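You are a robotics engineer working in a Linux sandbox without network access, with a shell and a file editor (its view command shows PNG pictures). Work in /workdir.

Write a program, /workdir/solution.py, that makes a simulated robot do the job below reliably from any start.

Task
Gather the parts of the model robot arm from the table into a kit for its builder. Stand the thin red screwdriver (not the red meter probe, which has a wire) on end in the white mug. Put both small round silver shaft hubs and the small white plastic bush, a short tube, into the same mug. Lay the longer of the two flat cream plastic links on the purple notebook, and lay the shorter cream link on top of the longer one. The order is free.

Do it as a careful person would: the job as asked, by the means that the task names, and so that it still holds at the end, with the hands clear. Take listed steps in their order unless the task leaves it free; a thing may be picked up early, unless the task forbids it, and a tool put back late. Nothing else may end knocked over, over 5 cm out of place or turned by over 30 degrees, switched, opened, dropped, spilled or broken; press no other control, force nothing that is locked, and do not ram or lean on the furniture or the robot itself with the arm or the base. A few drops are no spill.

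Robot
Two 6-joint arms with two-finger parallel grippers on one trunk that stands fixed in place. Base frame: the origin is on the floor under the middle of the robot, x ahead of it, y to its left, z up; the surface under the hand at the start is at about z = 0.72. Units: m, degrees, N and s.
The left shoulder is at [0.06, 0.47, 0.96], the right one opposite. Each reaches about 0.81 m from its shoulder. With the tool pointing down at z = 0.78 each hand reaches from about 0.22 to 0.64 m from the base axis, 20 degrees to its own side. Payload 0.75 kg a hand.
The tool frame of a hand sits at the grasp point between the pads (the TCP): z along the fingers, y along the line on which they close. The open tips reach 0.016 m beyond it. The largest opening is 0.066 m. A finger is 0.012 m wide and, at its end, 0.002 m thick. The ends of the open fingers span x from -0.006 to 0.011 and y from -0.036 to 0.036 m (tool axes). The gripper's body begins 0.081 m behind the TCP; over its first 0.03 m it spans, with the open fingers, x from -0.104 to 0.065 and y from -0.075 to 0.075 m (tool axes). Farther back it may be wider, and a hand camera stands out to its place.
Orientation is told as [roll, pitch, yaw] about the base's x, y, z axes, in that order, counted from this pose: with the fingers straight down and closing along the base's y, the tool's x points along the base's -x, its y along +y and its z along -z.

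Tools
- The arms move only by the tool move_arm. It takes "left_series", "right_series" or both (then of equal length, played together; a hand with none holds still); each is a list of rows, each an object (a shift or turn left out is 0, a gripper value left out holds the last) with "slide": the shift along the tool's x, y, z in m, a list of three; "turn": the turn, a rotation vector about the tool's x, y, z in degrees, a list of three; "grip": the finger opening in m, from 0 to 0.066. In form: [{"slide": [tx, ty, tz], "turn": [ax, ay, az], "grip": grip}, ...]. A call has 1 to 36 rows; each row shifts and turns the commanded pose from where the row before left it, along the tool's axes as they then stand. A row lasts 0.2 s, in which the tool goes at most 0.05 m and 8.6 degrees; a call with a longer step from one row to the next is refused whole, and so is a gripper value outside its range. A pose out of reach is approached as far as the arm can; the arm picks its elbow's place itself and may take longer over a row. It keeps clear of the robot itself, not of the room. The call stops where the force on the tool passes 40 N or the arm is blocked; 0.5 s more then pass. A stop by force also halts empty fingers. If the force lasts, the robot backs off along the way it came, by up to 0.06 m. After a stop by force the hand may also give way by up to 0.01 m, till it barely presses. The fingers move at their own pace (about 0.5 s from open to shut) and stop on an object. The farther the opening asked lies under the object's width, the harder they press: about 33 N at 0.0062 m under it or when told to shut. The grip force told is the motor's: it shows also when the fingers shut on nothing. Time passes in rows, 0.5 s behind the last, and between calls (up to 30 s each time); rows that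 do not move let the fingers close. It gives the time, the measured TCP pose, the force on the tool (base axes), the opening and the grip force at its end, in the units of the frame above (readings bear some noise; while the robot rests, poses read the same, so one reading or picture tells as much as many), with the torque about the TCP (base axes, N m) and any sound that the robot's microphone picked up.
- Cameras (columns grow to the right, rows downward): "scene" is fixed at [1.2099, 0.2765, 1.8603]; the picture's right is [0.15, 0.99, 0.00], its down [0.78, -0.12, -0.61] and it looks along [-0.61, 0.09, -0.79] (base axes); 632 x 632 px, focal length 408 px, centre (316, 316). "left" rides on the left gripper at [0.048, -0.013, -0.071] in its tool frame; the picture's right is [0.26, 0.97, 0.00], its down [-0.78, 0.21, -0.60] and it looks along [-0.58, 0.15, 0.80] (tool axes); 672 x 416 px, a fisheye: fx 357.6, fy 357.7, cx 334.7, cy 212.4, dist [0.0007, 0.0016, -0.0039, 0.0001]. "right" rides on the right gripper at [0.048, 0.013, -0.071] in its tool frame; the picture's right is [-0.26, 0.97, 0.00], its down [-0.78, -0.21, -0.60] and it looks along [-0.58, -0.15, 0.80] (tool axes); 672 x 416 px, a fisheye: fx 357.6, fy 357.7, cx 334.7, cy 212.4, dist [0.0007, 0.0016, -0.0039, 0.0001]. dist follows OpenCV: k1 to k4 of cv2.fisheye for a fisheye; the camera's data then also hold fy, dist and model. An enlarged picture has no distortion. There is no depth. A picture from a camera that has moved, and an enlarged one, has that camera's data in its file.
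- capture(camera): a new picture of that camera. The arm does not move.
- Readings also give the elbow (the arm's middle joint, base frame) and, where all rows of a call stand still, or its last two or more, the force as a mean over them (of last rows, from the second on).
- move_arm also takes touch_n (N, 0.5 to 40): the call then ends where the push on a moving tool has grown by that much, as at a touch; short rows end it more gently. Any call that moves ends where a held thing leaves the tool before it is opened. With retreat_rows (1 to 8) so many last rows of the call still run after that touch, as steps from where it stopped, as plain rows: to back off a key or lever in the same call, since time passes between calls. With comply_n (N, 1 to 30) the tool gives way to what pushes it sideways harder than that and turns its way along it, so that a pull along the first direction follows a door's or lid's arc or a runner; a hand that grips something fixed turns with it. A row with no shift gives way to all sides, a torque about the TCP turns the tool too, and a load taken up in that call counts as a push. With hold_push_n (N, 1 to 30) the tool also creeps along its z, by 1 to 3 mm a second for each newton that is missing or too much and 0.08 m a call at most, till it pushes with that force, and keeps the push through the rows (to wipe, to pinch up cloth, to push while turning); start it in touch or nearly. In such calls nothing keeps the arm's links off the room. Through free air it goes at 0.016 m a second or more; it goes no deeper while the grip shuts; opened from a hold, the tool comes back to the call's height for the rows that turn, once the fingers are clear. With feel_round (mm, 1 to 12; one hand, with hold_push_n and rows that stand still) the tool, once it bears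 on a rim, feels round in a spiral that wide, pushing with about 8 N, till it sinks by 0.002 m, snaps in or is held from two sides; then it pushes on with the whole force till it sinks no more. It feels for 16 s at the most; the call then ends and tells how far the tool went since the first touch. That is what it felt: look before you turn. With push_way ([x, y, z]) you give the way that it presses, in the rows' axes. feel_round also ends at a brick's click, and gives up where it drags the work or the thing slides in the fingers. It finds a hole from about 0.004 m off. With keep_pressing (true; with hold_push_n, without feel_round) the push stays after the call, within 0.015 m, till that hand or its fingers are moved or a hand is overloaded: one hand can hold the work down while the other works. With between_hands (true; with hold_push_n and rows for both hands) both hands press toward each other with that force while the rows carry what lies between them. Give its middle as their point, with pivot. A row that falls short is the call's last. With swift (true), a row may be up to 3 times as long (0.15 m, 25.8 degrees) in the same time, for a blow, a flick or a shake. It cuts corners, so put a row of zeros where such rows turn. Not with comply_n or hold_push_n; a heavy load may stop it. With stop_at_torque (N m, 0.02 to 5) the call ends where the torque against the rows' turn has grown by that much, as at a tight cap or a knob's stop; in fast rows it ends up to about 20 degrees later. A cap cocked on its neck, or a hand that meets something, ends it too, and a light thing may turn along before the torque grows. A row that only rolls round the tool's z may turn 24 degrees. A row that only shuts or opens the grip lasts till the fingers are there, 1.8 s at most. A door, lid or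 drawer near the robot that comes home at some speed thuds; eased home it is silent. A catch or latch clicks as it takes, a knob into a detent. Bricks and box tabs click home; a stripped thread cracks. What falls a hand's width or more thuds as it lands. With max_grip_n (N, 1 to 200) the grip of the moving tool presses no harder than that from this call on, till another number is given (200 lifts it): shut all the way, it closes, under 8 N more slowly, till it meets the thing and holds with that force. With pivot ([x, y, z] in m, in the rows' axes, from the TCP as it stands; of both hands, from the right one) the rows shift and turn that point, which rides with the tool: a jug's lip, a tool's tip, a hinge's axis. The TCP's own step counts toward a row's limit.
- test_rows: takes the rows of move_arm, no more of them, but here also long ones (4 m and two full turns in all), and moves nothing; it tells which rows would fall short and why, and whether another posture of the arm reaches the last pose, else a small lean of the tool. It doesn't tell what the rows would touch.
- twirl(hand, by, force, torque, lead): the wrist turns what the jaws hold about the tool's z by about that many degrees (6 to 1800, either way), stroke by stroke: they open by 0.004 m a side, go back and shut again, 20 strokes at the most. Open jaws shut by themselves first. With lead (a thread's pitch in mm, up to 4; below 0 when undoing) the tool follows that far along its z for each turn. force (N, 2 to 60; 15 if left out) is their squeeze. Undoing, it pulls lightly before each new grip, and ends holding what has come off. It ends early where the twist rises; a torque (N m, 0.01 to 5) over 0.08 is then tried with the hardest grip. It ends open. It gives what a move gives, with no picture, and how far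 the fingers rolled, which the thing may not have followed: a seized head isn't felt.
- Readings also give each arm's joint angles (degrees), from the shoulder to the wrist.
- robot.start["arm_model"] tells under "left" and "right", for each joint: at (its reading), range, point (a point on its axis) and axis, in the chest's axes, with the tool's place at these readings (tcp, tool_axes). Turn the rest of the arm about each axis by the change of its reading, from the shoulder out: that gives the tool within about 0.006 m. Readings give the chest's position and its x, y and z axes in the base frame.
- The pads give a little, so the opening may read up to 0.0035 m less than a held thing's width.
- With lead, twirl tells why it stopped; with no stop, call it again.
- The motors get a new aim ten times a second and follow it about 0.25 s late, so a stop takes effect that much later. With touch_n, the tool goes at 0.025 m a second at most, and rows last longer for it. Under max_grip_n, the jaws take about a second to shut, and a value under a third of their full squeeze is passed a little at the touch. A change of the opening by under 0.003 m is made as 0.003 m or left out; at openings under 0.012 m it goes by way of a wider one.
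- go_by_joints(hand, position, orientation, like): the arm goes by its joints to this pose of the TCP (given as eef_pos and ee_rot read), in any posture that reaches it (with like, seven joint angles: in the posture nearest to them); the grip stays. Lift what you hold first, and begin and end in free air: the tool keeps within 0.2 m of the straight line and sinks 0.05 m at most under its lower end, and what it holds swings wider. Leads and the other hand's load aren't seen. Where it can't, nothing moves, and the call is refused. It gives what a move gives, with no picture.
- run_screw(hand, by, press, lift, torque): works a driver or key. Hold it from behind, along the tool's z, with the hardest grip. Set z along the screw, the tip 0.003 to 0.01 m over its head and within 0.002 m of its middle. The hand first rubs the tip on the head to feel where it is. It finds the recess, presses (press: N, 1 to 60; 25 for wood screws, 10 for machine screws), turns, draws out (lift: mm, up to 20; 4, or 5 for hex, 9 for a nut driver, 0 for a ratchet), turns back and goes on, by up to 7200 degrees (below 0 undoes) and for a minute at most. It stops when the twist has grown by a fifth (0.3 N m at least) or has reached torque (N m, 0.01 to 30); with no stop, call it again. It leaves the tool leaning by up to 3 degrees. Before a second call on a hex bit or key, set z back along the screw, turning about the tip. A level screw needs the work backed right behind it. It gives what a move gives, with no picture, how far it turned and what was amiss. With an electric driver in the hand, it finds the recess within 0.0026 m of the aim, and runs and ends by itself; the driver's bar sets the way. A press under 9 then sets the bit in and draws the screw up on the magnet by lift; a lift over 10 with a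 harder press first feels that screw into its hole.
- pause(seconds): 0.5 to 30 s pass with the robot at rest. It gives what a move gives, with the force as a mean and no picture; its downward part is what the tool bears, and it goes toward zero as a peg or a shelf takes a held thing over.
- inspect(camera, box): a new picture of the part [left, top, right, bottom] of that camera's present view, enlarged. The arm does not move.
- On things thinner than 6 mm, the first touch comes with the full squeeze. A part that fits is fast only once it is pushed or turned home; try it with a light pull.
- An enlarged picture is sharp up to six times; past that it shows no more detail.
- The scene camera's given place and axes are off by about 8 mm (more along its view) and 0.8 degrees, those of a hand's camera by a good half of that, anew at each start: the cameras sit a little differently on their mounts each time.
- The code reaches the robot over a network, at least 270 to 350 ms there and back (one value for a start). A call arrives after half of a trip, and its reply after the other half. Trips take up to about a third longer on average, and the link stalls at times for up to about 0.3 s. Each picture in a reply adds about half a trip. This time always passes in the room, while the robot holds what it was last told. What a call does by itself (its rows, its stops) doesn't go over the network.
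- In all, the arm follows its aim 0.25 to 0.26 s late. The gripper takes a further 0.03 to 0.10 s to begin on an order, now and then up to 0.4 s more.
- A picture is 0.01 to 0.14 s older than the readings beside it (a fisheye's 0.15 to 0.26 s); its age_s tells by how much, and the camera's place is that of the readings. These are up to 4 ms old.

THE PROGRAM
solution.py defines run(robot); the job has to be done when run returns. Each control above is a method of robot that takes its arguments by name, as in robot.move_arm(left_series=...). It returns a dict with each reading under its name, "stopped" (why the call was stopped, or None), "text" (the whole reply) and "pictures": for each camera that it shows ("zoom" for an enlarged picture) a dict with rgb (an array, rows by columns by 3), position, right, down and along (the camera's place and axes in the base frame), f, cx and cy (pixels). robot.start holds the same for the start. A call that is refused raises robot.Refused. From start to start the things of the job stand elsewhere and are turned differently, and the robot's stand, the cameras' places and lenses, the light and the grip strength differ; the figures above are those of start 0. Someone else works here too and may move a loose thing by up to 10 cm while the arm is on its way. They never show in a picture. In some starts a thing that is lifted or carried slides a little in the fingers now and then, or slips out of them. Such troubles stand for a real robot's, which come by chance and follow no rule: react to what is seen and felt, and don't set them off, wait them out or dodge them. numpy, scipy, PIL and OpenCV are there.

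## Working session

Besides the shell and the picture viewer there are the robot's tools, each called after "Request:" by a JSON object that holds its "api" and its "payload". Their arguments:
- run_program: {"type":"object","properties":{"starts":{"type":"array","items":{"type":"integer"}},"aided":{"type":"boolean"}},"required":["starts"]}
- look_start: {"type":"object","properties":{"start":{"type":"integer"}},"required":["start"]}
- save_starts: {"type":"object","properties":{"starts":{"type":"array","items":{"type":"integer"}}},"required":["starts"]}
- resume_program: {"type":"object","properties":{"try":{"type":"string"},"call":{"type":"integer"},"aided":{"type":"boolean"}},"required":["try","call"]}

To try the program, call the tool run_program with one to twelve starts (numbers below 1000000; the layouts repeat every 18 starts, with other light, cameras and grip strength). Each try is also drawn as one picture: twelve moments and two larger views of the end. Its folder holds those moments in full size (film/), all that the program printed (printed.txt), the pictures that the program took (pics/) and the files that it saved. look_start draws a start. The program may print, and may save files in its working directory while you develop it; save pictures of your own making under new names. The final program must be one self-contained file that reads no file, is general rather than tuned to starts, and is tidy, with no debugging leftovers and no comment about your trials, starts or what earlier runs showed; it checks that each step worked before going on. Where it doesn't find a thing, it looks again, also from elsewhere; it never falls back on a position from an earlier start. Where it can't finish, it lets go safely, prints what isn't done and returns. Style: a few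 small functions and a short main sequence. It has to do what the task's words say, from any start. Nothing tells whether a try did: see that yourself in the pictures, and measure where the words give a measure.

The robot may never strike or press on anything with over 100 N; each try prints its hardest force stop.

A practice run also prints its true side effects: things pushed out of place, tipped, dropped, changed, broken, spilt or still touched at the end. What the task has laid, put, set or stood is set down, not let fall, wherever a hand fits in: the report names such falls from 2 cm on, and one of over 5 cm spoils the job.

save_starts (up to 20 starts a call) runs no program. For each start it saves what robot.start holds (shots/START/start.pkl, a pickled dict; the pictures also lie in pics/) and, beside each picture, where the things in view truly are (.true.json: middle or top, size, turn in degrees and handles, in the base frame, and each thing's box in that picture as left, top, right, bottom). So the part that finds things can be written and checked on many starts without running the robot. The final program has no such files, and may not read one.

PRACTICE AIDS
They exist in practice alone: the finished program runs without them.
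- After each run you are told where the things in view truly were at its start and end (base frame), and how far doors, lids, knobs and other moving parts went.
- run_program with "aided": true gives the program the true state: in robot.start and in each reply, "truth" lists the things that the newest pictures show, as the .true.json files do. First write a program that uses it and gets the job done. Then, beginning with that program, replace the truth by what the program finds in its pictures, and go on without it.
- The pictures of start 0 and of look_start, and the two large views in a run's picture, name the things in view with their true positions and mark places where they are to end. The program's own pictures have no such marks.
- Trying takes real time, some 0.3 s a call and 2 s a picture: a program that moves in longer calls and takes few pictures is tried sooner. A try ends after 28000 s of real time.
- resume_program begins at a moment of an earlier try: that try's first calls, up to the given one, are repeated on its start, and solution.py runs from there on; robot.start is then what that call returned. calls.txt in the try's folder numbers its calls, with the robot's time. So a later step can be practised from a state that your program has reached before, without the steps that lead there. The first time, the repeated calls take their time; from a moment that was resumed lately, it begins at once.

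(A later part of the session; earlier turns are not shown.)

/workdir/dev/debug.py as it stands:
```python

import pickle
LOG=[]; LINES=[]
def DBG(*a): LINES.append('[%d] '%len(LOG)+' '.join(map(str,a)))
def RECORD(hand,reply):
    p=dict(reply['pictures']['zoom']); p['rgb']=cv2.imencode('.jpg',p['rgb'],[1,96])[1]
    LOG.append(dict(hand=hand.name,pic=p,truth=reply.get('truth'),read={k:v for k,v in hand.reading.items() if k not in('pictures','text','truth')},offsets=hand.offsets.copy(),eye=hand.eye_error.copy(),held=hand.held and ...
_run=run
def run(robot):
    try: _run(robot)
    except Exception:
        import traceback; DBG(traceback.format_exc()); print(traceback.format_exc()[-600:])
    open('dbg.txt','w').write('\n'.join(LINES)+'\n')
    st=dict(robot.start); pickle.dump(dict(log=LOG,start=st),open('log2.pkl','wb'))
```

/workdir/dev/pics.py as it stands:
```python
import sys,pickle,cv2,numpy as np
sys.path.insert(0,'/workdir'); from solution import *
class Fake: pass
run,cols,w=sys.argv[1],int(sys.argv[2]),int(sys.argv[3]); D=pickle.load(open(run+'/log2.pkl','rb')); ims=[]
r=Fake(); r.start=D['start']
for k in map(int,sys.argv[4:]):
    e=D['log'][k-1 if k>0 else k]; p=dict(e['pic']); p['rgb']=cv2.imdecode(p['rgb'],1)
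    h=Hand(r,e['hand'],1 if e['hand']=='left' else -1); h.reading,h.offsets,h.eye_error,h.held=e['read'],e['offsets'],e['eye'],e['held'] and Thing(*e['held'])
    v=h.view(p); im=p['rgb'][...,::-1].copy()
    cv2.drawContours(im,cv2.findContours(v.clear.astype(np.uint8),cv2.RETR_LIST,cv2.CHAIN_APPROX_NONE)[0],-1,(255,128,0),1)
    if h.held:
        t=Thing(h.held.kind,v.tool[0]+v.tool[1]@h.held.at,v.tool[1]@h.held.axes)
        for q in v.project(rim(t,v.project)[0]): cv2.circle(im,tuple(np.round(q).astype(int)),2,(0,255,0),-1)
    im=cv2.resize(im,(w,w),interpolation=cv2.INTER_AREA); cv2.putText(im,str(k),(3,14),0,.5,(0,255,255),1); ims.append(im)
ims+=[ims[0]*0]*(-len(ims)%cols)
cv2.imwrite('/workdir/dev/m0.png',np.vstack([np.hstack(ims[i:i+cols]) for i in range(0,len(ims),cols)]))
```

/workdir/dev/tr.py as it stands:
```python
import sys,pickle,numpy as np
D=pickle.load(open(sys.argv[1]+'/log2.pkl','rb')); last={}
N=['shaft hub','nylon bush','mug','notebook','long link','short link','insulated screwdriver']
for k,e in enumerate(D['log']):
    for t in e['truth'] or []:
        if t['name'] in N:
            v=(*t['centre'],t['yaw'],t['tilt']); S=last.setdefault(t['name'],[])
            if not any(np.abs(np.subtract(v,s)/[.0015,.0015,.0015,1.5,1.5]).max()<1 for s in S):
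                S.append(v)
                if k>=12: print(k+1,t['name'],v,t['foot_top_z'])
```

Request:
{"api": "run_program", "payload": {"starts": [25,20,22,23,26,27,28,29], "aided": true}}

```text
start 25: the program ran to its end; ended at 417 s after 191 calls; force stops 0; side effects: none; picture: runs/011_start25/film.png
truly, at the start (base frame, m): insulated screwdriver middle [0.375, 0.439, 0.726], turned -6.0 degrees; mug middle [0.399, -0.211, 0.767], turned -177.0 degrees; motor stand middle [0.847, 0.954, 0.799], turned -98.0 degrees; shaft hub middle [0.399, 0.038, 0.726], turned -134.0 degrees; shaft hub middle [0.413, -0.055, 0.726], turned 177.0 degrees; nylon bush middle [0.406, -0.103, 0.73], turned 81.0 degrees; long link middle [0.399, 0.254, 0.728], turned 124.0 degrees; notebook middle [0.557, -0.035, 0.729], turned 108.0 degrees; short link middle [0.508, 0.113, 0.728], turned 4.0 degrees; circuit board middle [0.62, 0.21, 0.726], turned -85.0 degrees
truly, at the end (base frame, m): insulated screwdriver middle [0.391, -0.201, 0.799], turned -134.0 degrees; mug middle [0.399, -0.211, 0.767], turned -176.0 degrees; motor stand middle [0.847, 0.954, 0.799], turned -98.0 degrees; shaft hub middle [0.397, -0.225, 0.735], turned -3.0 degrees; shaft hub middle [0.417, -0.208, 0.733], turned 178.0 degrees; nylon bush middle [0.417, -0.192, 0.743], turned 93.0 degrees; long link middle [0.548, -0.029, 0.744], turned -57.0 degrees; notebook middle [0.557, -0.035, 0.729], turned 109.0 degrees; short link middle [0.525, 0.004, 0.76], turned -57.0 degrees
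truly, parts that move: spray button slides from 0 (shut) to 6 (open) mm: -0 at the start, -0 to -0 on the way, -0 at the end
The kit is complete.

start 20: the program ran to its end; ended at 562 s after 259 calls; force stops 0; side effects: none; picture: runs/011_start20/film.png
truly, at the start (base frame, m): insulated screwdriver middle [0.398, 0.385, 0.726], turned 162.0 degrees; mug middle [0.357, -0.332, 0.767], turned -100.0 degrees; motor stand middle [0.847, 0.854, 0.799], turned -98.0 degrees; shaft hub middle [0.355, -0.188, 0.726], turned 161.0 degrees; shaft hub middle [0.356, -0.034, 0.726], turned 33.0 degrees; nylon bush middle [0.448, -0.12, 0.73], turned 60.0 degrees; long link middle [0.375, 0.163, 0.728], turned 40.0 degrees; notebook middle [0.561, -0.104, 0.729], turned 5.0 degrees; short link middle [0.509, 0.135, 0.728], turned -62.0 degrees; circuit board middle [0.62, 0.11, 0.726], turned -85.0 degrees
truly, at the end (base frame, m): insulated screwdriver middle [0.363, -0.338, 0.797], turned 33.0 degrees; mug middle [0.357, -0.331, 0.767], turned -98.0 degrees; motor stand middle [0.847, 0.854, 0.799], turned -98.0 degrees; shaft hub middle [0.36, -0.309, 0.733], turned 166.0 degrees; shaft hub middle [0.349, -0.29, 0.737], turned 35.0 degrees; nylon bush middle [0.352, -0.335, 0.74], turned -85.0 degrees; long link middle [0.568, -0.103, 0.744], turned 79.0 degrees; notebook middle [0.561, -0.104, 0.729], turned 5.0 degrees; short link middle [0.557, -0.137, 0.76], turned 80.0 degrees
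truly, parts that move: spray button slides from 0 (shut) to 6 (open) mm: -0 at the start, -0 to -0 on the way, -0 at the end; enter key slides from 0 (shut) to 2 (open) mm: -0 at the start, -0 to -0 on the way, -0 at the end; printed wheel turns from 0 (shut) to 360 (open) degrees: 0 at the start, 0 to 0 on the way, 0 at the end; space bar slides from 0 (shut) to 2 (open) mm: -0 at the start, -0 to -0 on the way, -0 at the end
The kit is complete.

start 22: the program ran to its end; ended at 544 s after 252 calls; force stops 1, the hardest at 40 N; side effects: none; picture: runs/011_start22/film.png
truly, at the start (base frame, m): insulated screwdriver middle [0.435, 0.435, 0.726], turned 164.0 degrees; mug middle [0.384, -0.3, 0.767], turned -60.0 degrees; motor stand middle [0.797, 0.904, 0.799], turned -98.0 degrees; shaft hub middle [0.295, -0.139, 0.726], turned -36.0 degrees; shaft hub middle [0.365, -0.007, 0.726], turned -113.0 degrees; nylon bush middle [0.289, -0.046, 0.73], turned 22.0 degrees; long link middle [0.398, 0.162, 0.728], turned -86.0 degrees; notebook middle [0.493, -0.097, 0.729], turned -171.0 degrees; short link middle [0.488, 0.175, 0.728], turned -114.0 degrees; circuit board middle [0.57, 0.16, 0.726], turned -85.0 degrees; iron cord middle [0.682, -0.058, 0.726]; spray button middle [0.74, -0.18, 0.844], slid to -0.0 (shut 0.0, open 0.006); wiring sheet middle [0.6, -0.33, 0.72], its own corners [[0.534, -0.22, 0.72], [0.519, -0.43, 0.721], [0.666, -0.44, 0.721], [0.681, -0.23, 0.72]], 100% lying open
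truly, at the end (base frame, m): insulated screwdriver middle [0.373, -0.311, 0.798], turned -40.0 degrees; mug middle [0.382, -0.3, 0.767], turned -56.0 degrees; motor stand middle [0.797, 0.904, 0.799], turned -98.0 degrees; shaft hub middle [0.389, -0.267, 0.737], turned -41.0 degrees; shaft hub middle [0.373, -0.286, 0.733], turned -110.0 degrees; nylon bush middle [0.377, -0.281, 0.749], turned 43.0 degrees; long link middle [0.49, -0.101, 0.743], turned -66.0 degrees; notebook middle [0.492, -0.097, 0.728], turned -172.0 degrees; short link middle [0.476, -0.068, 0.76], turned -66.0 degrees; wiring sheet middle [0.6, -0.33, 0.72], its own corners [[0.534, -0.22, 0.72], [0.519, -0.43, 0.721], [0.666, -0.44, 0.721], [0.681, -0.23, 0.72]], 100% lying open
truly, parts that move: spray button slides from 0 (shut) to 6 (open) mm: -0 at the start, -0 to -0 on the way, -0 at the end; space bar slides from 0 (shut) to 2 (open) mm: -0 at the start, -0 to -0 on the way, -0 at the end; enter key slides from 0 (shut) to 2 (open) mm: -0 at the start, -0 to -0 on the way, -0 at the end; heat dial turns from 0 (shut) to 270 (open) degrees: 0 at the start, 0 to 0 on the way, 0 at the end; printed wheel turns from 0 (shut) to 360 (open) degrees: 0 at the start, 0 to 0 on the way, 0 at the end
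The kit is complete.

start 23: the program ran to its end; ended at 737 s after 354 calls; force stops 0; side effects: none; picture: runs/011_start23/film.png
truly, at the start (base frame, m): insulated screwdriver middle [0.467, 0.317, 0.726], turned 18.0 degrees; mug middle [0.432, -0.341, 0.767], turned 96.0 degrees; motor stand middle [0.797, 0.854, 0.799], turned -98.0 degrees; shaft hub middle [0.3, 0.047, 0.726], turned 6.0 degrees; shaft hub middle [0.424, -0.208, 0.726], turned 84.0 degrees; nylon bush middle [0.312, -0.269, 0.73], turned 163.0 degrees; long link middle [0.34, 0.209, 0.728], turned -168.0 degrees; notebook middle [0.468, -0.088, 0.726], turned -97.0 degrees; short link middle [0.388, 0.078, 0.728], turned -26.0 degrees; circuit board middle [0.57, 0.11, 0.726], turned -85.0 degrees; iron cord middle [0.682, -0.109, 0.726]; spray button middle [0.74, -0.23, 0.844], slid to -0.0 (shut 0.0, open 0.006)
truly, at the end (base frame, m): insulated screwdriver middle [0.436, -0.386, 0.799], turned -28.0 degrees; mug middle [0.432, -0.341, 0.767], turned 96.0 degrees; motor stand middle [0.797, 0.854, 0.799], turned -98.0 degrees; shaft hub middle [0.415, -0.306, 0.73], turned -61.0 degrees; shaft hub middle [0.439, -0.357, 0.733], turned 86.0 degrees; nylon bush middle [0.436, -0.359, 0.749], turned 152.0 degrees; long link middle [0.467, -0.09, 0.741], turned -38.0 degrees; notebook middle [0.468, -0.088, 0.726], turned -97.0 degrees; short link middle [0.435, -0.07, 0.758], turned -53.0 degrees; wiring sheet middle [0.6, -0.38, 0.72], its own corners [[0.533, -0.27, 0.72], [0.519, -0.48, 0.721], [0.666, -0.49, 0.721], [0.681, -0.281, 0.72]], 100% lying open; test probe middle [0.554, 0.64, 0.726], turned -90.0 degrees
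truly, parts that move: spray button slides from 0 (shut) to 6 (open) mm: -0 at the start, -0 to -0 on the way, -0 at the end; space bar slides from 0 (shut) to 2 (open) mm: -0 at the start, -0 to -0 on the way, -0 at the end; enter key slides from 0 (shut) to 2 (open) mm: -0 at the start, -0 to -0 on the way, -0 at the end; sprung minus contact slides from 0 (shut) to 4 (open) mm: -0 at the start, -0 to -0 on the way, -0 at the end; printed wheel turns from 0 (shut) to 360 (open) degrees: 0 at the start, 0 to 0 on the way, 0 at the end; meter dial turns from 0 (shut) to 270 (open) degrees: 0 at the start, 0 to 0 on the way, 0 at the end; kitchen scale tare button slides from 0 (shut) to 2 (open) mm: -0 at the start, -0 to -0 on the way, -0 at the end; speed knob turns from 0 (shut) to 270 (open) degrees: 0 at the start, 0 to 0 on the way, 0 at the end
Not done: hub (no hub seen)

start 26: the program ran to its end; ended at 399 s after 187 calls; force stops 0; side effects: none; picture: runs/011_start26/film.png
truly, at the start (base frame, m): insulated screwdriver middle [0.424, 0.338, 0.726], turned 131.0 degrees; mug middle [0.369, -0.415, 0.767], turned -43.0 degrees; motor stand middle [0.747, 0.854, 0.799], turned -98.0 degrees; shaft hub middle [0.318, -0.041, 0.726], turned -29.0 degrees; shaft hub middle [0.293, -0.09, 0.726], turned 179.0 degrees; nylon bush middle [0.333, -0.237, 0.73], turned 135.0 degrees; long link middle [0.386, 0.106, 0.728], turned -12.0 degrees; notebook middle [0.463, -0.113, 0.729], turned -175.0 degrees; short link middle [0.415, 0.223, 0.728], turned 172.0 degrees; circuit board middle [0.52, 0.11, 0.726], turned -85.0 degrees; cross screwdriver middle [0.63, 0.07, 0.735], turned -86.0 degrees
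truly, at the end (base frame, m): insulated screwdriver middle [0.363, -0.406, 0.787], turned -120.0 degrees; mug middle [0.369, -0.415, 0.767], turned -45.0 degrees; motor stand middle [0.747, 0.854, 0.799], turned -98.0 degrees; shaft hub middle [0.359, -0.401, 0.733], turned -32.0 degrees; shaft hub middle [0.38, -0.398, 0.735], turned 20.0 degrees; nylon bush middle [0.366, -0.415, 0.743], turned 116.0 degrees; long link middle [0.458, -0.112, 0.744], turned -55.0 degrees; notebook middle [0.462, -0.112, 0.729], turned -175.0 degrees; short link middle [0.434, -0.082, 0.76], turned -70.0 degrees; wiring sheet middle [0.55, -0.38, 0.72], its own corners [[0.484, -0.27, 0.72], [0.469, -0.48, 0.721], [0.616, -0.49, 0.721], [0.631, -0.28, 0.72]], 100% lying open; test probe middle [0.504, 0.64, 0.726], turned -90.0 degrees; red meter lead middle [0.59, 0.485, 0.726]
truly, parts that move: spray button slides from 0 (shut) to 6 (open) mm: -0 at the start, -0 to -0 on the way, -0 at the end; space bar slides from 0 (shut) to 2 (open) mm: -0 at the start, -0 to -0 on the way, -0 at the end; enter key slides from 0 (shut) to 2 (open) mm: -0 at the start, -0 to -0 on the way, -0 at the end; solder wire slides from 0 (shut) to 45 (open) mm: 0 at the start, 0 to 0 on the way, 0 at the end
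The kit is complete.

start 27: the program ran to its end; ended at 436 s after 206 calls; force stops 0; side effects: none; picture: runs/011_start27/film.png
truly, at the start (base frame, m): insulated screwdriver middle [0.319, 0.355, 0.726], turned 110.0 degrees; mug middle [0.348, -0.382, 0.767], turned 46.0 degrees; motor stand middle [0.797, 0.904, 0.799], turned -98.0 degrees; shaft hub middle [0.302, -0.03, 0.726], turned -120.0 degrees; shaft hub middle [0.356, -0.016, 0.726], turned -75.0 degrees; nylon bush middle [0.472, -0.173, 0.73], turned -154.0 degrees; long link middle [0.34, 0.205, 0.728], turned -167.0 degrees; notebook middle [0.495, -0.062, 0.729], turned 87.0 degrees; short link middle [0.358, 0.091, 0.728], turned 153.0 degrees; circuit board middle [0.57, 0.16, 0.726], turned -85.0 degrees; wiring sheet middle [0.6, -0.33, 0.72], its own corners [[0.533, -0.22, 0.72], [0.519, -0.43, 0.721], [0.666, -0.44, 0.721], [0.681, -0.231, 0.72]], 100% lying open; spray button middle [0.74, -0.18, 0.844], slid to -0.0 (shut 0.0, open 0.006)
truly, at the end (base frame, m): insulated screwdriver middle [0.336, -0.425, 0.799], turned -25.0 degrees; mug middle [0.348, -0.385, 0.767], turned 43.0 degrees; motor stand middle [0.797, 0.904, 0.799], turned -98.0 degrees; shaft hub middle [0.356, -0.395, 0.737], turned -77.0 degrees; shaft hub middle [0.333, -0.398, 0.733], turned -108.0 degrees; nylon bush middle [0.334, -0.377, 0.737], turned -177.0 degrees; long link middle [0.494, -0.058, 0.744], turned -33.0 degrees; notebook middle [0.495, -0.062, 0.729], turned 87.0 degrees; short link middle [0.457, -0.042, 0.76], turned -63.0 degrees; wiring sheet middle [0.6, -0.33, 0.72], its own corners [[0.533, -0.22, 0.72], [0.519, -0.43, 0.721], [0.666, -0.44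, 0.721], [0.681, -0.231, 0.72]], 100% lying open
truly, parts that move: spray button slides from 0 (shut) to 6 (open) mm: -0 at the start, -0 to -0 on the way, -0 at the end; space bar slides from 0 (shut) to 2 (open) mm: -0 at the start, -0 to -0 on the way, -0 at the end; enter key slides from 0 (shut) to 2 (open) mm: -0 at the start, -0 to -0 on the way, -0 at the end
The kit is complete.

start 28: the program ran to its end; ended at 432 s after 206 calls; force stops 0; side effects: none; picture: runs/011_start28/film.png
truly, at the start (base frame, m): insulated screwdriver middle [0.522, 0.42, 0.726], turned -149.0 degrees; mug middle [0.456, -0.298, 0.767], turned 3.0 degrees; motor stand middle [0.847, 0.954, 0.799], turned -98.0 degrees; shaft hub middle [0.365, -0.093, 0.726], turned -105.0 degrees; shaft hub middle [0.405, -0.067, 0.726], turned -152.0 degrees; nylon bush middle [0.374, -0.175, 0.73], turned -24.0 degrees; long link middle [0.372, 0.277, 0.728], turned -150.0 degrees; notebook middle [0.534, 0.003, 0.726], turned -7.0 degrees; short link middle [0.506, 0.232, 0.728], turned 104.0 degrees; circuit board middle [0.62, 0.21, 0.726], turned -85.0 degrees
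truly, at the end (base frame, m): insulated screwdriver middle [0.441, -0.323, 0.798], turned -42.0 degrees; mug middle [0.456, -0.297, 0.767], turned 3.0 degrees; motor stand middle [0.847, 0.954, 0.799], turned -98.0 degrees; shaft hub middle [0.455, -0.315, 0.737], turned -150.0 degrees; shaft hub middle [0.443, -0.295, 0.733], turned -152.0 degrees; nylon bush middle [0.419, -0.285, 0.74], turned 5.0 degrees; long link middle [0.536, 0.008, 0.741], turned -66.0 degrees; notebook middle [0.534, 0.003, 0.726], turned -6.0 degrees; short link middle [0.519, 0.043, 0.758], turned -66.0 degrees
truly, parts that move: spray button slides from 0 (shut) to 6 (open) mm: -0 at the start, -0 to -0 on the way, -0 at the end; enter key slides from 0 (shut) to 2 (open) mm: -0 at the start, -0 to -0 on the way, -0 at the end; space bar slides from 0 (shut) to 2 (open) mm: -0 at the start, -0 to -0 on the way, -0 at the end
The kit is complete.

start 29: the program ran to its end; ended at 530 s after 258 calls; force stops 0; side effects: none; picture: runs/011_start29/film.png
truly, at the start (base frame, m): insulated screwdriver middle [0.461, 0.295, 0.726], turned -29.0 degrees; mug middle [0.341, -0.405, 0.767], turned 142.0 degrees; motor stand middle [0.797, 0.854, 0.799], turned -98.0 degrees; shaft hub middle [0.327, -0.105, 0.726], turned 5.0 degrees; shaft hub middle [0.332, -0.215, 0.726], turned -139.0 degrees; nylon bush middle [0.438, -0.233, 0.73], turned 24.0 degrees; long link middle [0.335, 0.081, 0.728], turned 9.0 degrees; notebook middle [0.499, -0.11, 0.729], turned -90.0 degrees; short link middle [0.375, 0.17, 0.728], turned 158.0 degrees; circuit board middle [0.57, 0.11, 0.726], turned -85.0 degrees; wiring sheet middle [0.6, -0.38, 0.72], its own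 corners [[0.534, -0.27, 0.72], [0.519, -0.48, 0.721], [0.666, -0.49, 0.721], [0.681, -0.28, 0.72]], 100% lying open; spray button middle [0.74, -0.23, 0.844], slid to -0.0 (shut 0.0, open 0.006); cross screwdriver middle [0.68, 0.07, 0.735], turned -86.0 degrees
truly, at the end (base frame, m): insulated screwdriver middle [0.358, -0.443, 0.799], turned 32.0 degrees; mug middle [0.341, -0.405, 0.767], turned 142.0 degrees; motor stand middle [0.797, 0.854, 0.799], turned -98.0 degrees; shaft hub middle [0.359, -0.417, 0.745], turned 7.0 degrees; shaft hub middle [0.358, -0.417, 0.733], turned -140.0 degrees; nylon bush middle [0.368, -0.405, 0.756], turned 24.0 degrees; long link middle [0.495, -0.113, 0.744], turned 0.0 degrees; notebook middle [0.499, -0.11, 0.729], turned -90.0 degrees; short link middle [0.456, -0.115, 0.76], turned 0.0 degrees; wiring sheet middle [0.6, -0.38, 0.72], its own corners [[0.534, -0.27, 0.72], [0.519, -0.48, 0.721], [0.666, -0.49, 0.721], [0.681, -0.28, 0.72]], 100% lying open; test probe middle [0.554, 0.64, 0.726], turned -90.0 degrees
truly, parts that move: spray button slides from 0 (shut) to 6 (open) mm: -0 at the start, -0 to -0 on the way, -0 at the end; space bar slides from 0 (shut) to 2 (open) mm: -0 at the start, -0 to -0 on the way, -0 at the end; enter key slides from 0 (shut) to 2 (open) mm: -0 at the start, -0 to -0 on the way, -0 at the end; kitchen scale tare button slides from 0 (shut) to 2 (open) mm: -0 at the start, -0 to -0 on the way, -0 at the end
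The kit is complete.
```

```bash
cd /workdir; cat > dev/an.sh <<'E'
for d in "$@"; do echo "== $d $(tail -1 $d/printed.txt | cut -c1-60) searches $(grep -c '] search' $d/dbg.txt)"; grep "DOUBT\|MISSED\|SLIPPED\|STOP\|Error\|place screw\|balance.* -\?[0-9]\.[0-9 ]*\]$\|\] red" $d/dbg.txt | cut -c1-150 | grep -v "place screw.*miss \[[^]]* -\?[0-3]\.[0-9 ]*\]" ; done
E
sh dev/an.sh runs/011*; grep -v "stage" runs/011_start23/dbg.txt | sed -n 3,30p | cut -c1-200; python dev/tr.py runs/011_start23 | grep hub
```

```text
== runs/011_start20 The kit is complete. searches 0
[15] MISSED -0.0003404507450462946 0.0087
[23] MISSED -0.00043214265231006355 0.0087
[50] balance [-2.1  5.2 -3.7]
[57] place screwdriver yaw -90 pitch -44 miss [ 1.3 -1.8  4.9] 0.0113
[59] red 179
== runs/011_start22 The kit is complete. searches 3
[30] DOUBT long link
[43] STOP left stopped in row 10 (left hand): the held thing left the tool; the comma [ 0.6  3.5 -3.7  6.2  1.7 -4.7] [47.9, 50.3, 0.0, 59.5, 16.4, 40
[43] SLIPPED short link [ 0.462 -0.037  0.83 ]
[49] STOP left stopped in row 3 (left hand): the held thing left the tool; the comman [ -5.4  -0.  -22.6  17.2  19.3  -7.7] [39.6, 47.5, 0.0, 78.2, 34
[49] SLIPPED short link [0.462 0.046 0.768]
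[53] STOP left stopped in row 4 (left hand): the force on the tool passed its limit a [  3.2  -2.3  16.3 -19.4 -15.6   4.1] [49.2, 68.2, 0.0, 29.1, 10
[56] balance [ 0.8 -0.9  1.8]
[65] red 156
== runs/011_start23 Not done: hub (no hub seen) searches 81
[20] STOP right stopped in row 14 (right hand): the held thing left the tool; the comm [-10.9  33.1 -14.2  26.3  12.4   4.5] [20.2, 16.0, 0.0, 107.6, 
[20] SLIPPED hub [ 0.423 -0.33   0.866]
[119] balance [-0.2 -2.5 -1.7]
[128] red 140
== runs/011_start25 The kit is complete. searches 0
[38] balance [-1.4  0.2 -0.4]
[45] place screwdriver yaw 165 pitch -44 miss [ 1.2 -0.1  4.5] 0.0116
[47] red 119
== runs/011_start26 The kit is complete. searches 0
[38] balance [0.2 0.  0.2]
[47] red 324
== runs/011_start27 The kit is complete. searches 0
[38] balance [-1.6 -1.4 -0.8]
[44] STOP right stopped in row 3 (right hand): the held thing left the tool; the comma [  0.8   1.4 -21.2  -8.9   8.7  -2.5] [52.6, 40.7, 0.0, 102.8, 
[44] SLIPPED screwdriver [ 0.324 -0.016  0.754]
[51] red 150
== runs/011_start28 The kit is complete. searches 0
[30] STOP left stopped in row 5 (left hand): the held thing left the tool; the comman [ -118.1   219.7   -13.3    70.1    36.6 -1232.4] [21.1, 34.6, 0
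[30] SLIPPED long link [0.405 0.251 0.803]
[43] balance [-1.  -0.5  0.8]
[52] red 216
== runs/011_start29 The kit is complete. searches 25
[41] balance [ 0.5 -1.8 -1. ]
[75] red 186
[12] known mug [ 0.436 -0.361] 0.90; bush [ 0.314 -0.271] 0.99; notebook [ 0.47  -0.093] 1.00; hub [ 0.426 -0.209] 0.78; screwdriver [0.466 0.317] 0.93; long link [0.339 0.21 ] 0.85; short link [0.385
[12] plan hub [ 0.426 -0.209  0.72 ] 1 [0.0, inf] right None
[13] confirm mug e0.96 s1.00 [1.   0.08] [0.2 2.9 2.1]
[14] confirm hub e0.74 s1.00 [1. 0.] [-1.1 -0.6 -1.2]
[14] plan hub [ 0.425 -0.21   0.72 ] -1 [0.0] right None
[15] confirm hub e1.00 s1.00 [1. 0.] [-1.8 -0.3 -3.6]
[15] pick hub yaw 28 pitch 10 miss [-3.5 -0.3 -1.9]
[16] confirm mug e0.85 s0.63 [1.   0.14] [-3.5 -0.1 -0.5]
[16] place hub yaw 30 pitch 0 miss [-0.   1.1  0.1] 0.0184
[17] confirm mug e1.00 s0.53 [1. 0.] [ 0.4 -0.1 -0.3]
[17] plan hub [0.297 0.048 0.72 ] 3 [0.0, inf] right None
[18] confirm mug e0.97 s1.00 [1.   0.08] [3.4 3.6 2. ]
[19] confirm hub e0.63 s1.00 [1. 0.] [ 4.1 -4.1 -3. ]
[19] plan hub [0.301 0.044 0.72 ] 1 [0.0] right None
[20] confirm hub e1.00 s1.00 [1. 0.] [ 0.1 -0.6 -5. ]
[20] pick hub yaw -88 pitch 10 miss [-1.3 -0.1  0.5]
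[20] STOP right stopped in row 14 (right hand): the held thing left the tool; the comm [-10.9  33.1 -14.2  26.3  12.4   4.5] [20.2, 16.0, 0.0, 107.6, 2.2, 55.9, 108.5]
[20] SLIPPED hub [ 0.423 -0.33   0.866]
[20] plan hub [ 0.423 -0.33   0.72 ] 0 [20.6, inf, inf, inf] right None
[21] confirm mug e0.91 s1.00 [1.   0.22] [ 0.4 -1.9  2.5]
[22] confirm hub e0.22 s1.00 [1.   0.86] [ 1.  -1.4 11.3]
[22] search hub right [ 0.42 -0.33]
[23] search hub right [ 0.42 -0.33]
[24] search hub right [ 0.42 -0.33]
[25] search hub right [ 0.4  -0.32]
[26] search hub right [ 0.48 -0.4 ]
[27] search hub right [ 0.48 -0.24]
[28] search hub right [ 0.32 -0.4 ]
16 shaft hub (0.44, -0.358, 0.842, 86.0, 11) [0.834, 0.851]
17 shaft hub (0.437, -0.357, 0.784, 86.0, 11) [0.775, 0.792]
18 shaft hub (0.438, -0.357, 0.733, 86.0, 0) [0.727, 0.739]
21 shaft hub (0.415, -0.306, 0.73, -61.0, 90) [0.716, 0.744]
```

```bash
cd /workdir; grep "hub" runs/011_start20/dbg.txt | grep -v plan | sed -n 2,14p | cut -c1-100;  grep -v "stage" runs/011_start29/dbg.txt | sed -n '/\[41\]/,/\[72\]/p' | cut -c1-110 | awk '!/search/ || NR<8'; grep -v "stage" runs/011_start22/dbg.txt | sed -n '/\[43\] STOP/,/\[56\]/p' | cut -c1-130; python dev/tr.py runs/011_start22 | grep link;  python dev/pics.py runs/011_start23 3 420 22 23 24
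```

```text
[14] confirm hub e0.67 s1.00 [1.   0.06] [ 0.7 -3.3 -4.2]
[15] confirm hub e1.00 s1.00 [1. 0.] [-0.3 -0.8 -4.3]
[15] pick hub yaw -87 pitch -0 miss [ 0.2 -0.4 -0.3]
[17] confirm hub e0.81 s1.00 [1. 0.] [ 2.6  4.4 -1.4]
[18] confirm hub e1.00 s1.00 [1. 0.] [-0.3  2.2 -3.2]
[18] pick hub yaw 90 pitch 10 miss [-0.9  2.8  0. ]
[19] place hub yaw 90 pitch 0 miss [-1.   0.1 -0.6] 0.0184
[22] confirm hub e0.96 s1.00 [1. 0.] [-1.4 -0.1 -1.2]
[23] confirm hub e1.00 s1.00 [1. 0.] [ 1.1  0.3 -4.6]
[23] pick hub yaw -0 pitch 10 miss [ 0.1 -0.1 -0.4]
[25] confirm hub e0.89 s1.00 [1. 0.] [-4.7  1.7 -1.6]
[26] confirm hub e1.00 s1.00 [1. 0.] [ 0.8  1.4 -3.6]
[26] pick hub yaw 121 pitch 10 miss [-1.2  1.5 -1.8]
[41] confirm short link e0.90 s1.00 [1.   0.28] [ 0.7 -0.3 -1. ]
[41] balance [ 0.5 -1.8 -1. ]
[41] search screwdriver right [ 0.4 -0.2]
[42] search screwdriver right [ 0.4 -0.2]
[43] search screwdriver right [ 0.4 -0.2]
[44] search screwdriver right [ 0.4  -0.16]
[45] search screwdriver right [ 0.48 -0.24]
[66] plan screwdriver [0.461 0.296 0.72 ] 60 [inf, inf, inf, 5.3] left (array([0.32, 0.  ]), 90)
[67] confirm screwdriver e0.97 s1.00 [0.66 0.  ] [0.6 0.  0.6]
[67] plan screwdriver [0.461 0.296 0.72 ] 61 [inf, 5.3] left (array([0.32, 0.  ]), 90)
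[68] confirm screwdriver e0.96 s1.00 [0.71 0.  ] [-0.4  1.2  1.1]
[68] pick screwdriver yaw 61 pitch 10 miss [-1.   2.2  0.2]
[69] held screwdriver e1.00 [-1.2  0.8 -0.2] [-0.  -1.   0.2]
[69] place screwdriver yaw 90 pitch 11 miss [-2.1  0.1  0. ] 0.0104
[69] plan screwdriver [0.318 0.    0.72 ] 90 [3.3, inf] right None
[70] confirm mug e0.76 s1.00 [1.   0.08] [-2.4  0.6  3. ]
[71] confirm screwdriver e0.96 s1.00 [0.72 0.  ] [-8.3 -0.4  2.5]
[71] plan screwdriver [ 0.309 -0.     0.72 ] 90 [3.2] right None
[72] confirm screwdriver e0.96 s0.85 [0.74 0.  ] [ 2.3 -1.   4.4]
[43] STOP left stopped in row 10 (left hand): the held thing left the tool; the comma [ 0.6  3.5 -3.7  6.2  1.7 -4.7] [47.9, 50.3,
[43] SLIPPED short link [ 0.462 -0.037  0.83 ]
[43] balance [-15.3  19.2 -32. ]
[43] plan short link [ 0.462 -0.037  0.72 ] 0 [26.7, 29.0, 28.4, 31.1] right None
[44] confirm long link e1.00 s1.00 [0.99 0.03] [-2.8 -3.3 -1.3]
[45] confirm short link e0.48 s1.00 [0.81 0.47] [ 9.2 11.3  8.1]
[45] search short link right [ 0.46 -0.04]
[46] balance [  4.2  88.3 -20.2]
[46] plan short link [0.472 0.02  0.732] -77 [8.7, 1.8] left None
[47] confirm long link e0.98 s1.00 [1.   0.03] [1.9 3.6 1.1]
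[48] confirm short link e0.96 s1.00 [1.   0.31] [1.6 1.8 1.3]
[48] plan short link [0.473 0.024 0.733] -77 [1.4] left None
[49] confirm short link e0.92 s1.00 [1.   0.31] [ 0.2 -1.8  0.4]
[49] pick short link yaw 103 pitch 30 miss [ 0.6  0.6 -2.1]
[49] STOP left stopped in row 3 (left hand): the held thing left the tool; the comman [ -5.4  -0.  -22.6  17.2  19.3  -7.7] [39.6,
[49] SLIPPED short link [0.462 0.046 0.768]
[49] balance [-15.  102.8 -32. ]
[49] plan short link [0.462 0.046 0.72 ] 0 [10.7, 3.6] left None
[50] confirm long link e0.96 s1.00 [1.   0.06] [-0.5  1.   1. ]
[51] confirm short link e1.00 s1.00 [1. 0.] [  4.2 -16.5  11.7]
[51] plan short link [0.466 0.031 0.732] -77 [1.5] left None
[52] confirm short link e0.95 s1.00 [1.   0.25] [ 0.3 -2.2  0.3]
[52] pick short link yaw 103 pitch 30 miss [1.3 0.5 0.8]
[53] held short link e0.89 [-0.8  0.7 -1.1] [  0.6 -10.7   3. ]
[53] confirm long link e0.00 s0.00 [1. 0.] [0. 0. 0.]
[53] STOP left stopped in row 4 (left hand): the force on the tool passed its limit a [  3.2  -2.3  16.3 -19.4 -15.6   4.1] [49.2,
[53] place short link yaw 111 pitch 19 miss [ 3.2 -2.2 16.8] 0.0378
[54] confirm long link e1.00 s0.75 [1.   0.08] [0.1 1.4 3.3]
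[55] held short link e0.83 [-1.2  0.  -0.8] [-0.2  1.9  0.1]
[55] confirm long link e0.00 s0.00 [1. 0.] [0. 0. 0.]
[55] place short link yaw 111 pitch 21 miss [-0.1 -0.1  1.6] 0.0376
[56] confirm short link e0.90 s1.00 [1.   0.22] [ 1.1 -0.7  0.2]
30 long link (0.349, 0.206, 0.728, -86.0, 0) [0.72, 0.737]
38 long link (0.488, -0.089, 0.775, -68.0, 2) [0.765, 0.786]
39 long link (0.491, -0.1, 0.743, -66.0, 2) [0.734, 0.753]
44 short link (0.477, 0.022, 0.74, -77.0, 13) [0.72, 0.761]
50 short link (0.47, 0.029, 0.739, -77.0, 11) [0.72, 0.758]
53 short link (0.474, -0.057, 0.797, -63.0, 9) [0.78, 0.814]
54 short link (0.478, 0.014, 0.862, -6.0, 1) [0.853, 0.871]
55 short link (0.475, -0.066, 0.814, -66.0, 2) [0.804, 0.825]
56 short link (0.476, -0.068, 0.76, -66.0, 1) [0.751, 0.77]
```

View /workdir/dev/m0.png

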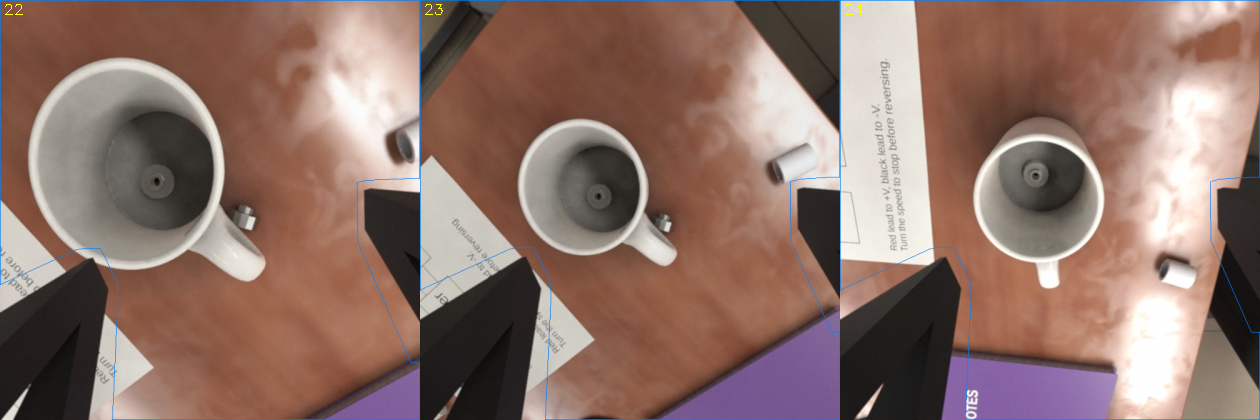

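```bash
cd /workdir; ls; ls dev; wc -l dev/p*.py dev/debug.py; cat dev/build.sh; cat dev/p0_head.py dev/p1_shapes.py
```

```text
__pycache__
dev
pics
runs
shots
solution.py
start0
an.sh
build.sh
cal.pkl
core0.py
debug.py
ev1.py
ev2.py
ev3.py
ev4.py
ev5.py
ev6.py
ev7.py
ev8.py
ev9.py
fh.py
fh2.py
fr.py
gt.py
held.py
hz.py
jl.py
lib.py
m0.png
m1.png
m2.png
mlog.py
mont.py
o_00.png
o_01.png
o_02.png
o_03.png
o_04.png
o_05.png
o_06.png
o_07.png
o_08.png
o_09.png
o_10.png
o_11.png
o_12.png
o_13.png
o_14.png
old1
p0_head.py
p1_shapes.py
p2_vision.py
p3_hand.py
p4_plan.py
p5_job.py
pics.py
sight.pkl
summ.py
t1.py
t2.py
t3.py
tail_collect.py
tile.py
tr.py
util.py
v.png
   30 dev/p0_head.py
   58 dev/p1_shapes.py
  194 dev/p2_vision.py
  258 dev/p3_hand.py
  122 dev/p4_plan.py
  346 dev/p5_job.py
   16 dev/pics.py
   14 dev/debug.py
 1038 total
cd /workdir; cat dev/p[0-5]_*.py dev/debug.py > solution.py; python -m py_compile solution.py && python -c "import solution"; wc -l solution.py
"""Gathers the parts of a model robot arm into a kit, with two arms and their hand cameras."""
import itertools
from collections import Counter, namedtuple

import cv2
import numpy as np
from scipy.optimize import least_squares
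from scipy.spatial.transform import Rotation

TABLE = 0.72
UP = np.array([0.0, 0.0, 1.0])


def turn(yaw, pitch=0.0):
    (c, cp), (s, sp) = np.cos(np.radians([yaw, pitch])), np.sin(np.radians([yaw, pitch]))
    return np.array([[c * cp, -s, c * sp], [s * cp, c, s * sp], [-sp, 0, cp]])


def wrap(angle):
    return (angle + 180) % 360 - 180


def unit(v):
    return v / (np.linalg.norm(v, axis=-1, keepdims=True) + 1e-12)


def apart(a, b):
    """Level distance between points."""
    return np.linalg.norm(np.asarray(a)[..., :2] - np.asarray(b)[..., :2], axis=-1)


# ---- What the things look like: convex parts, in mm from the middle of each thing's foot ----

def disc(x, radius, *heights):
    angles = np.linspace(0, 2 * np.pi, 32, endpoint=False)
    return np.array([(x + radius * np.cos(a), radius * np.sin(a), z) for z in heights for a in angles]) / 1000


def rod(height, *sections):
    """A round bar along x, from (x, radius) pairs."""
    return np.vstack([disc(height, radius, x)[:, ::-1] for x, radius in sections])


def block(xs, ys, zs):
    return np.array(list(itertools.product(xs, ys, zs))) / 1000


def link_parts(length):
    boss, end = 22 - length / 2, length / 2 - 13
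    return [(np.vstack([disc(boss, 22, 0, 10), disc(end, 13, 0, 10)]), 'pale'),
            (disc(boss, 16, 17), None), (disc(boss, 2.8, 17), 'hole'), (disc(end, 2.8, 10), 'hole')]


Shape = namedtuple('Shape', 'parts level grain yaws corner')
SHAPES = {
    'hub': Shape([(disc(0, 9.7, 7), 'pale'), (disc(0, 2.8, 12), 'hole')], 0.007, 0.001, [0], 0.01),
    'bush': Shape([(rod(10, (-13.1, 10.1), (-12.6, 10.6), (12.6, 10.6), (13.1, 10.1)), 'pale')], 0.010, 0.001, range(0, 180, 12), 0),
    'mug': Shape([(np.vstack([disc(0, 39.7, 94), disc(0, 38, 3)]), 'pale'), (disc(0, 36.2, 94), 'hole')], 0.094, 0.0015, [0], 0.04),
    'notebook': Shape([(block((-75, 75), (-105, 105), (4, 15)), 'purple')], 0.013, 0.003, range(0, 180, 5), 0),
    'long link': Shape(link_parts(145), 0.010, 0.002, range(0, 360, 5), 0.02),
    'short link': Shape(link_parts(110), 0.010, 0.002, range(0, 360, 5), 0.02),
    'screwdriver': Shape([(rod(6, (-72.5, 4.3), (-68, 6.2), (-5, 6.2), (2, 3)), 'red'),
                          (rod(6, (2, 1.9), (64.5, 1.9)), 'yellow')], 0.006, 0.0015, range(0, 360, 4), 0),
}
SIZES = {kind: abs(np.vstack([points for points, _ in shape.parts])).max(0) for kind, shape in SHAPES.items()}


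class Thing(namedtuple('Thing', 'kind at axes score', defaults=[0.0])):
    @property
    def yaw(self):
        return np.degrees(np.arctan2(self.axes[1, 0], self.axes[0, 0]))

    def place(self, points):
        return self.at + np.asarray(points) @ self.axes.T

    def parts(self):
        return [(self.place(points), colour) for points, colour in SHAPES[self.kind].parts]

    def distance(self, points):
        """How far points are from the upright block, with round corners, that the thing fills."""
        corner, local = SHAPES[self.kind].corner, (points - self.at) @ turn(self.yaw)
        beside = abs(local[..., :2]) - SIZES[self.kind][:2] + corner
        beside = np.linalg.norm(np.maximum(beside, 0), axis=-1) + np.minimum(beside.max(-1), 0) - corner
        return np.maximum(beside, local[..., 2] - SIZES[self.kind][2])

    def covers(self, point, margin=0.0):
        return self.distance(np.r_[point[:2], self.at[2] - 1]) < margin
```

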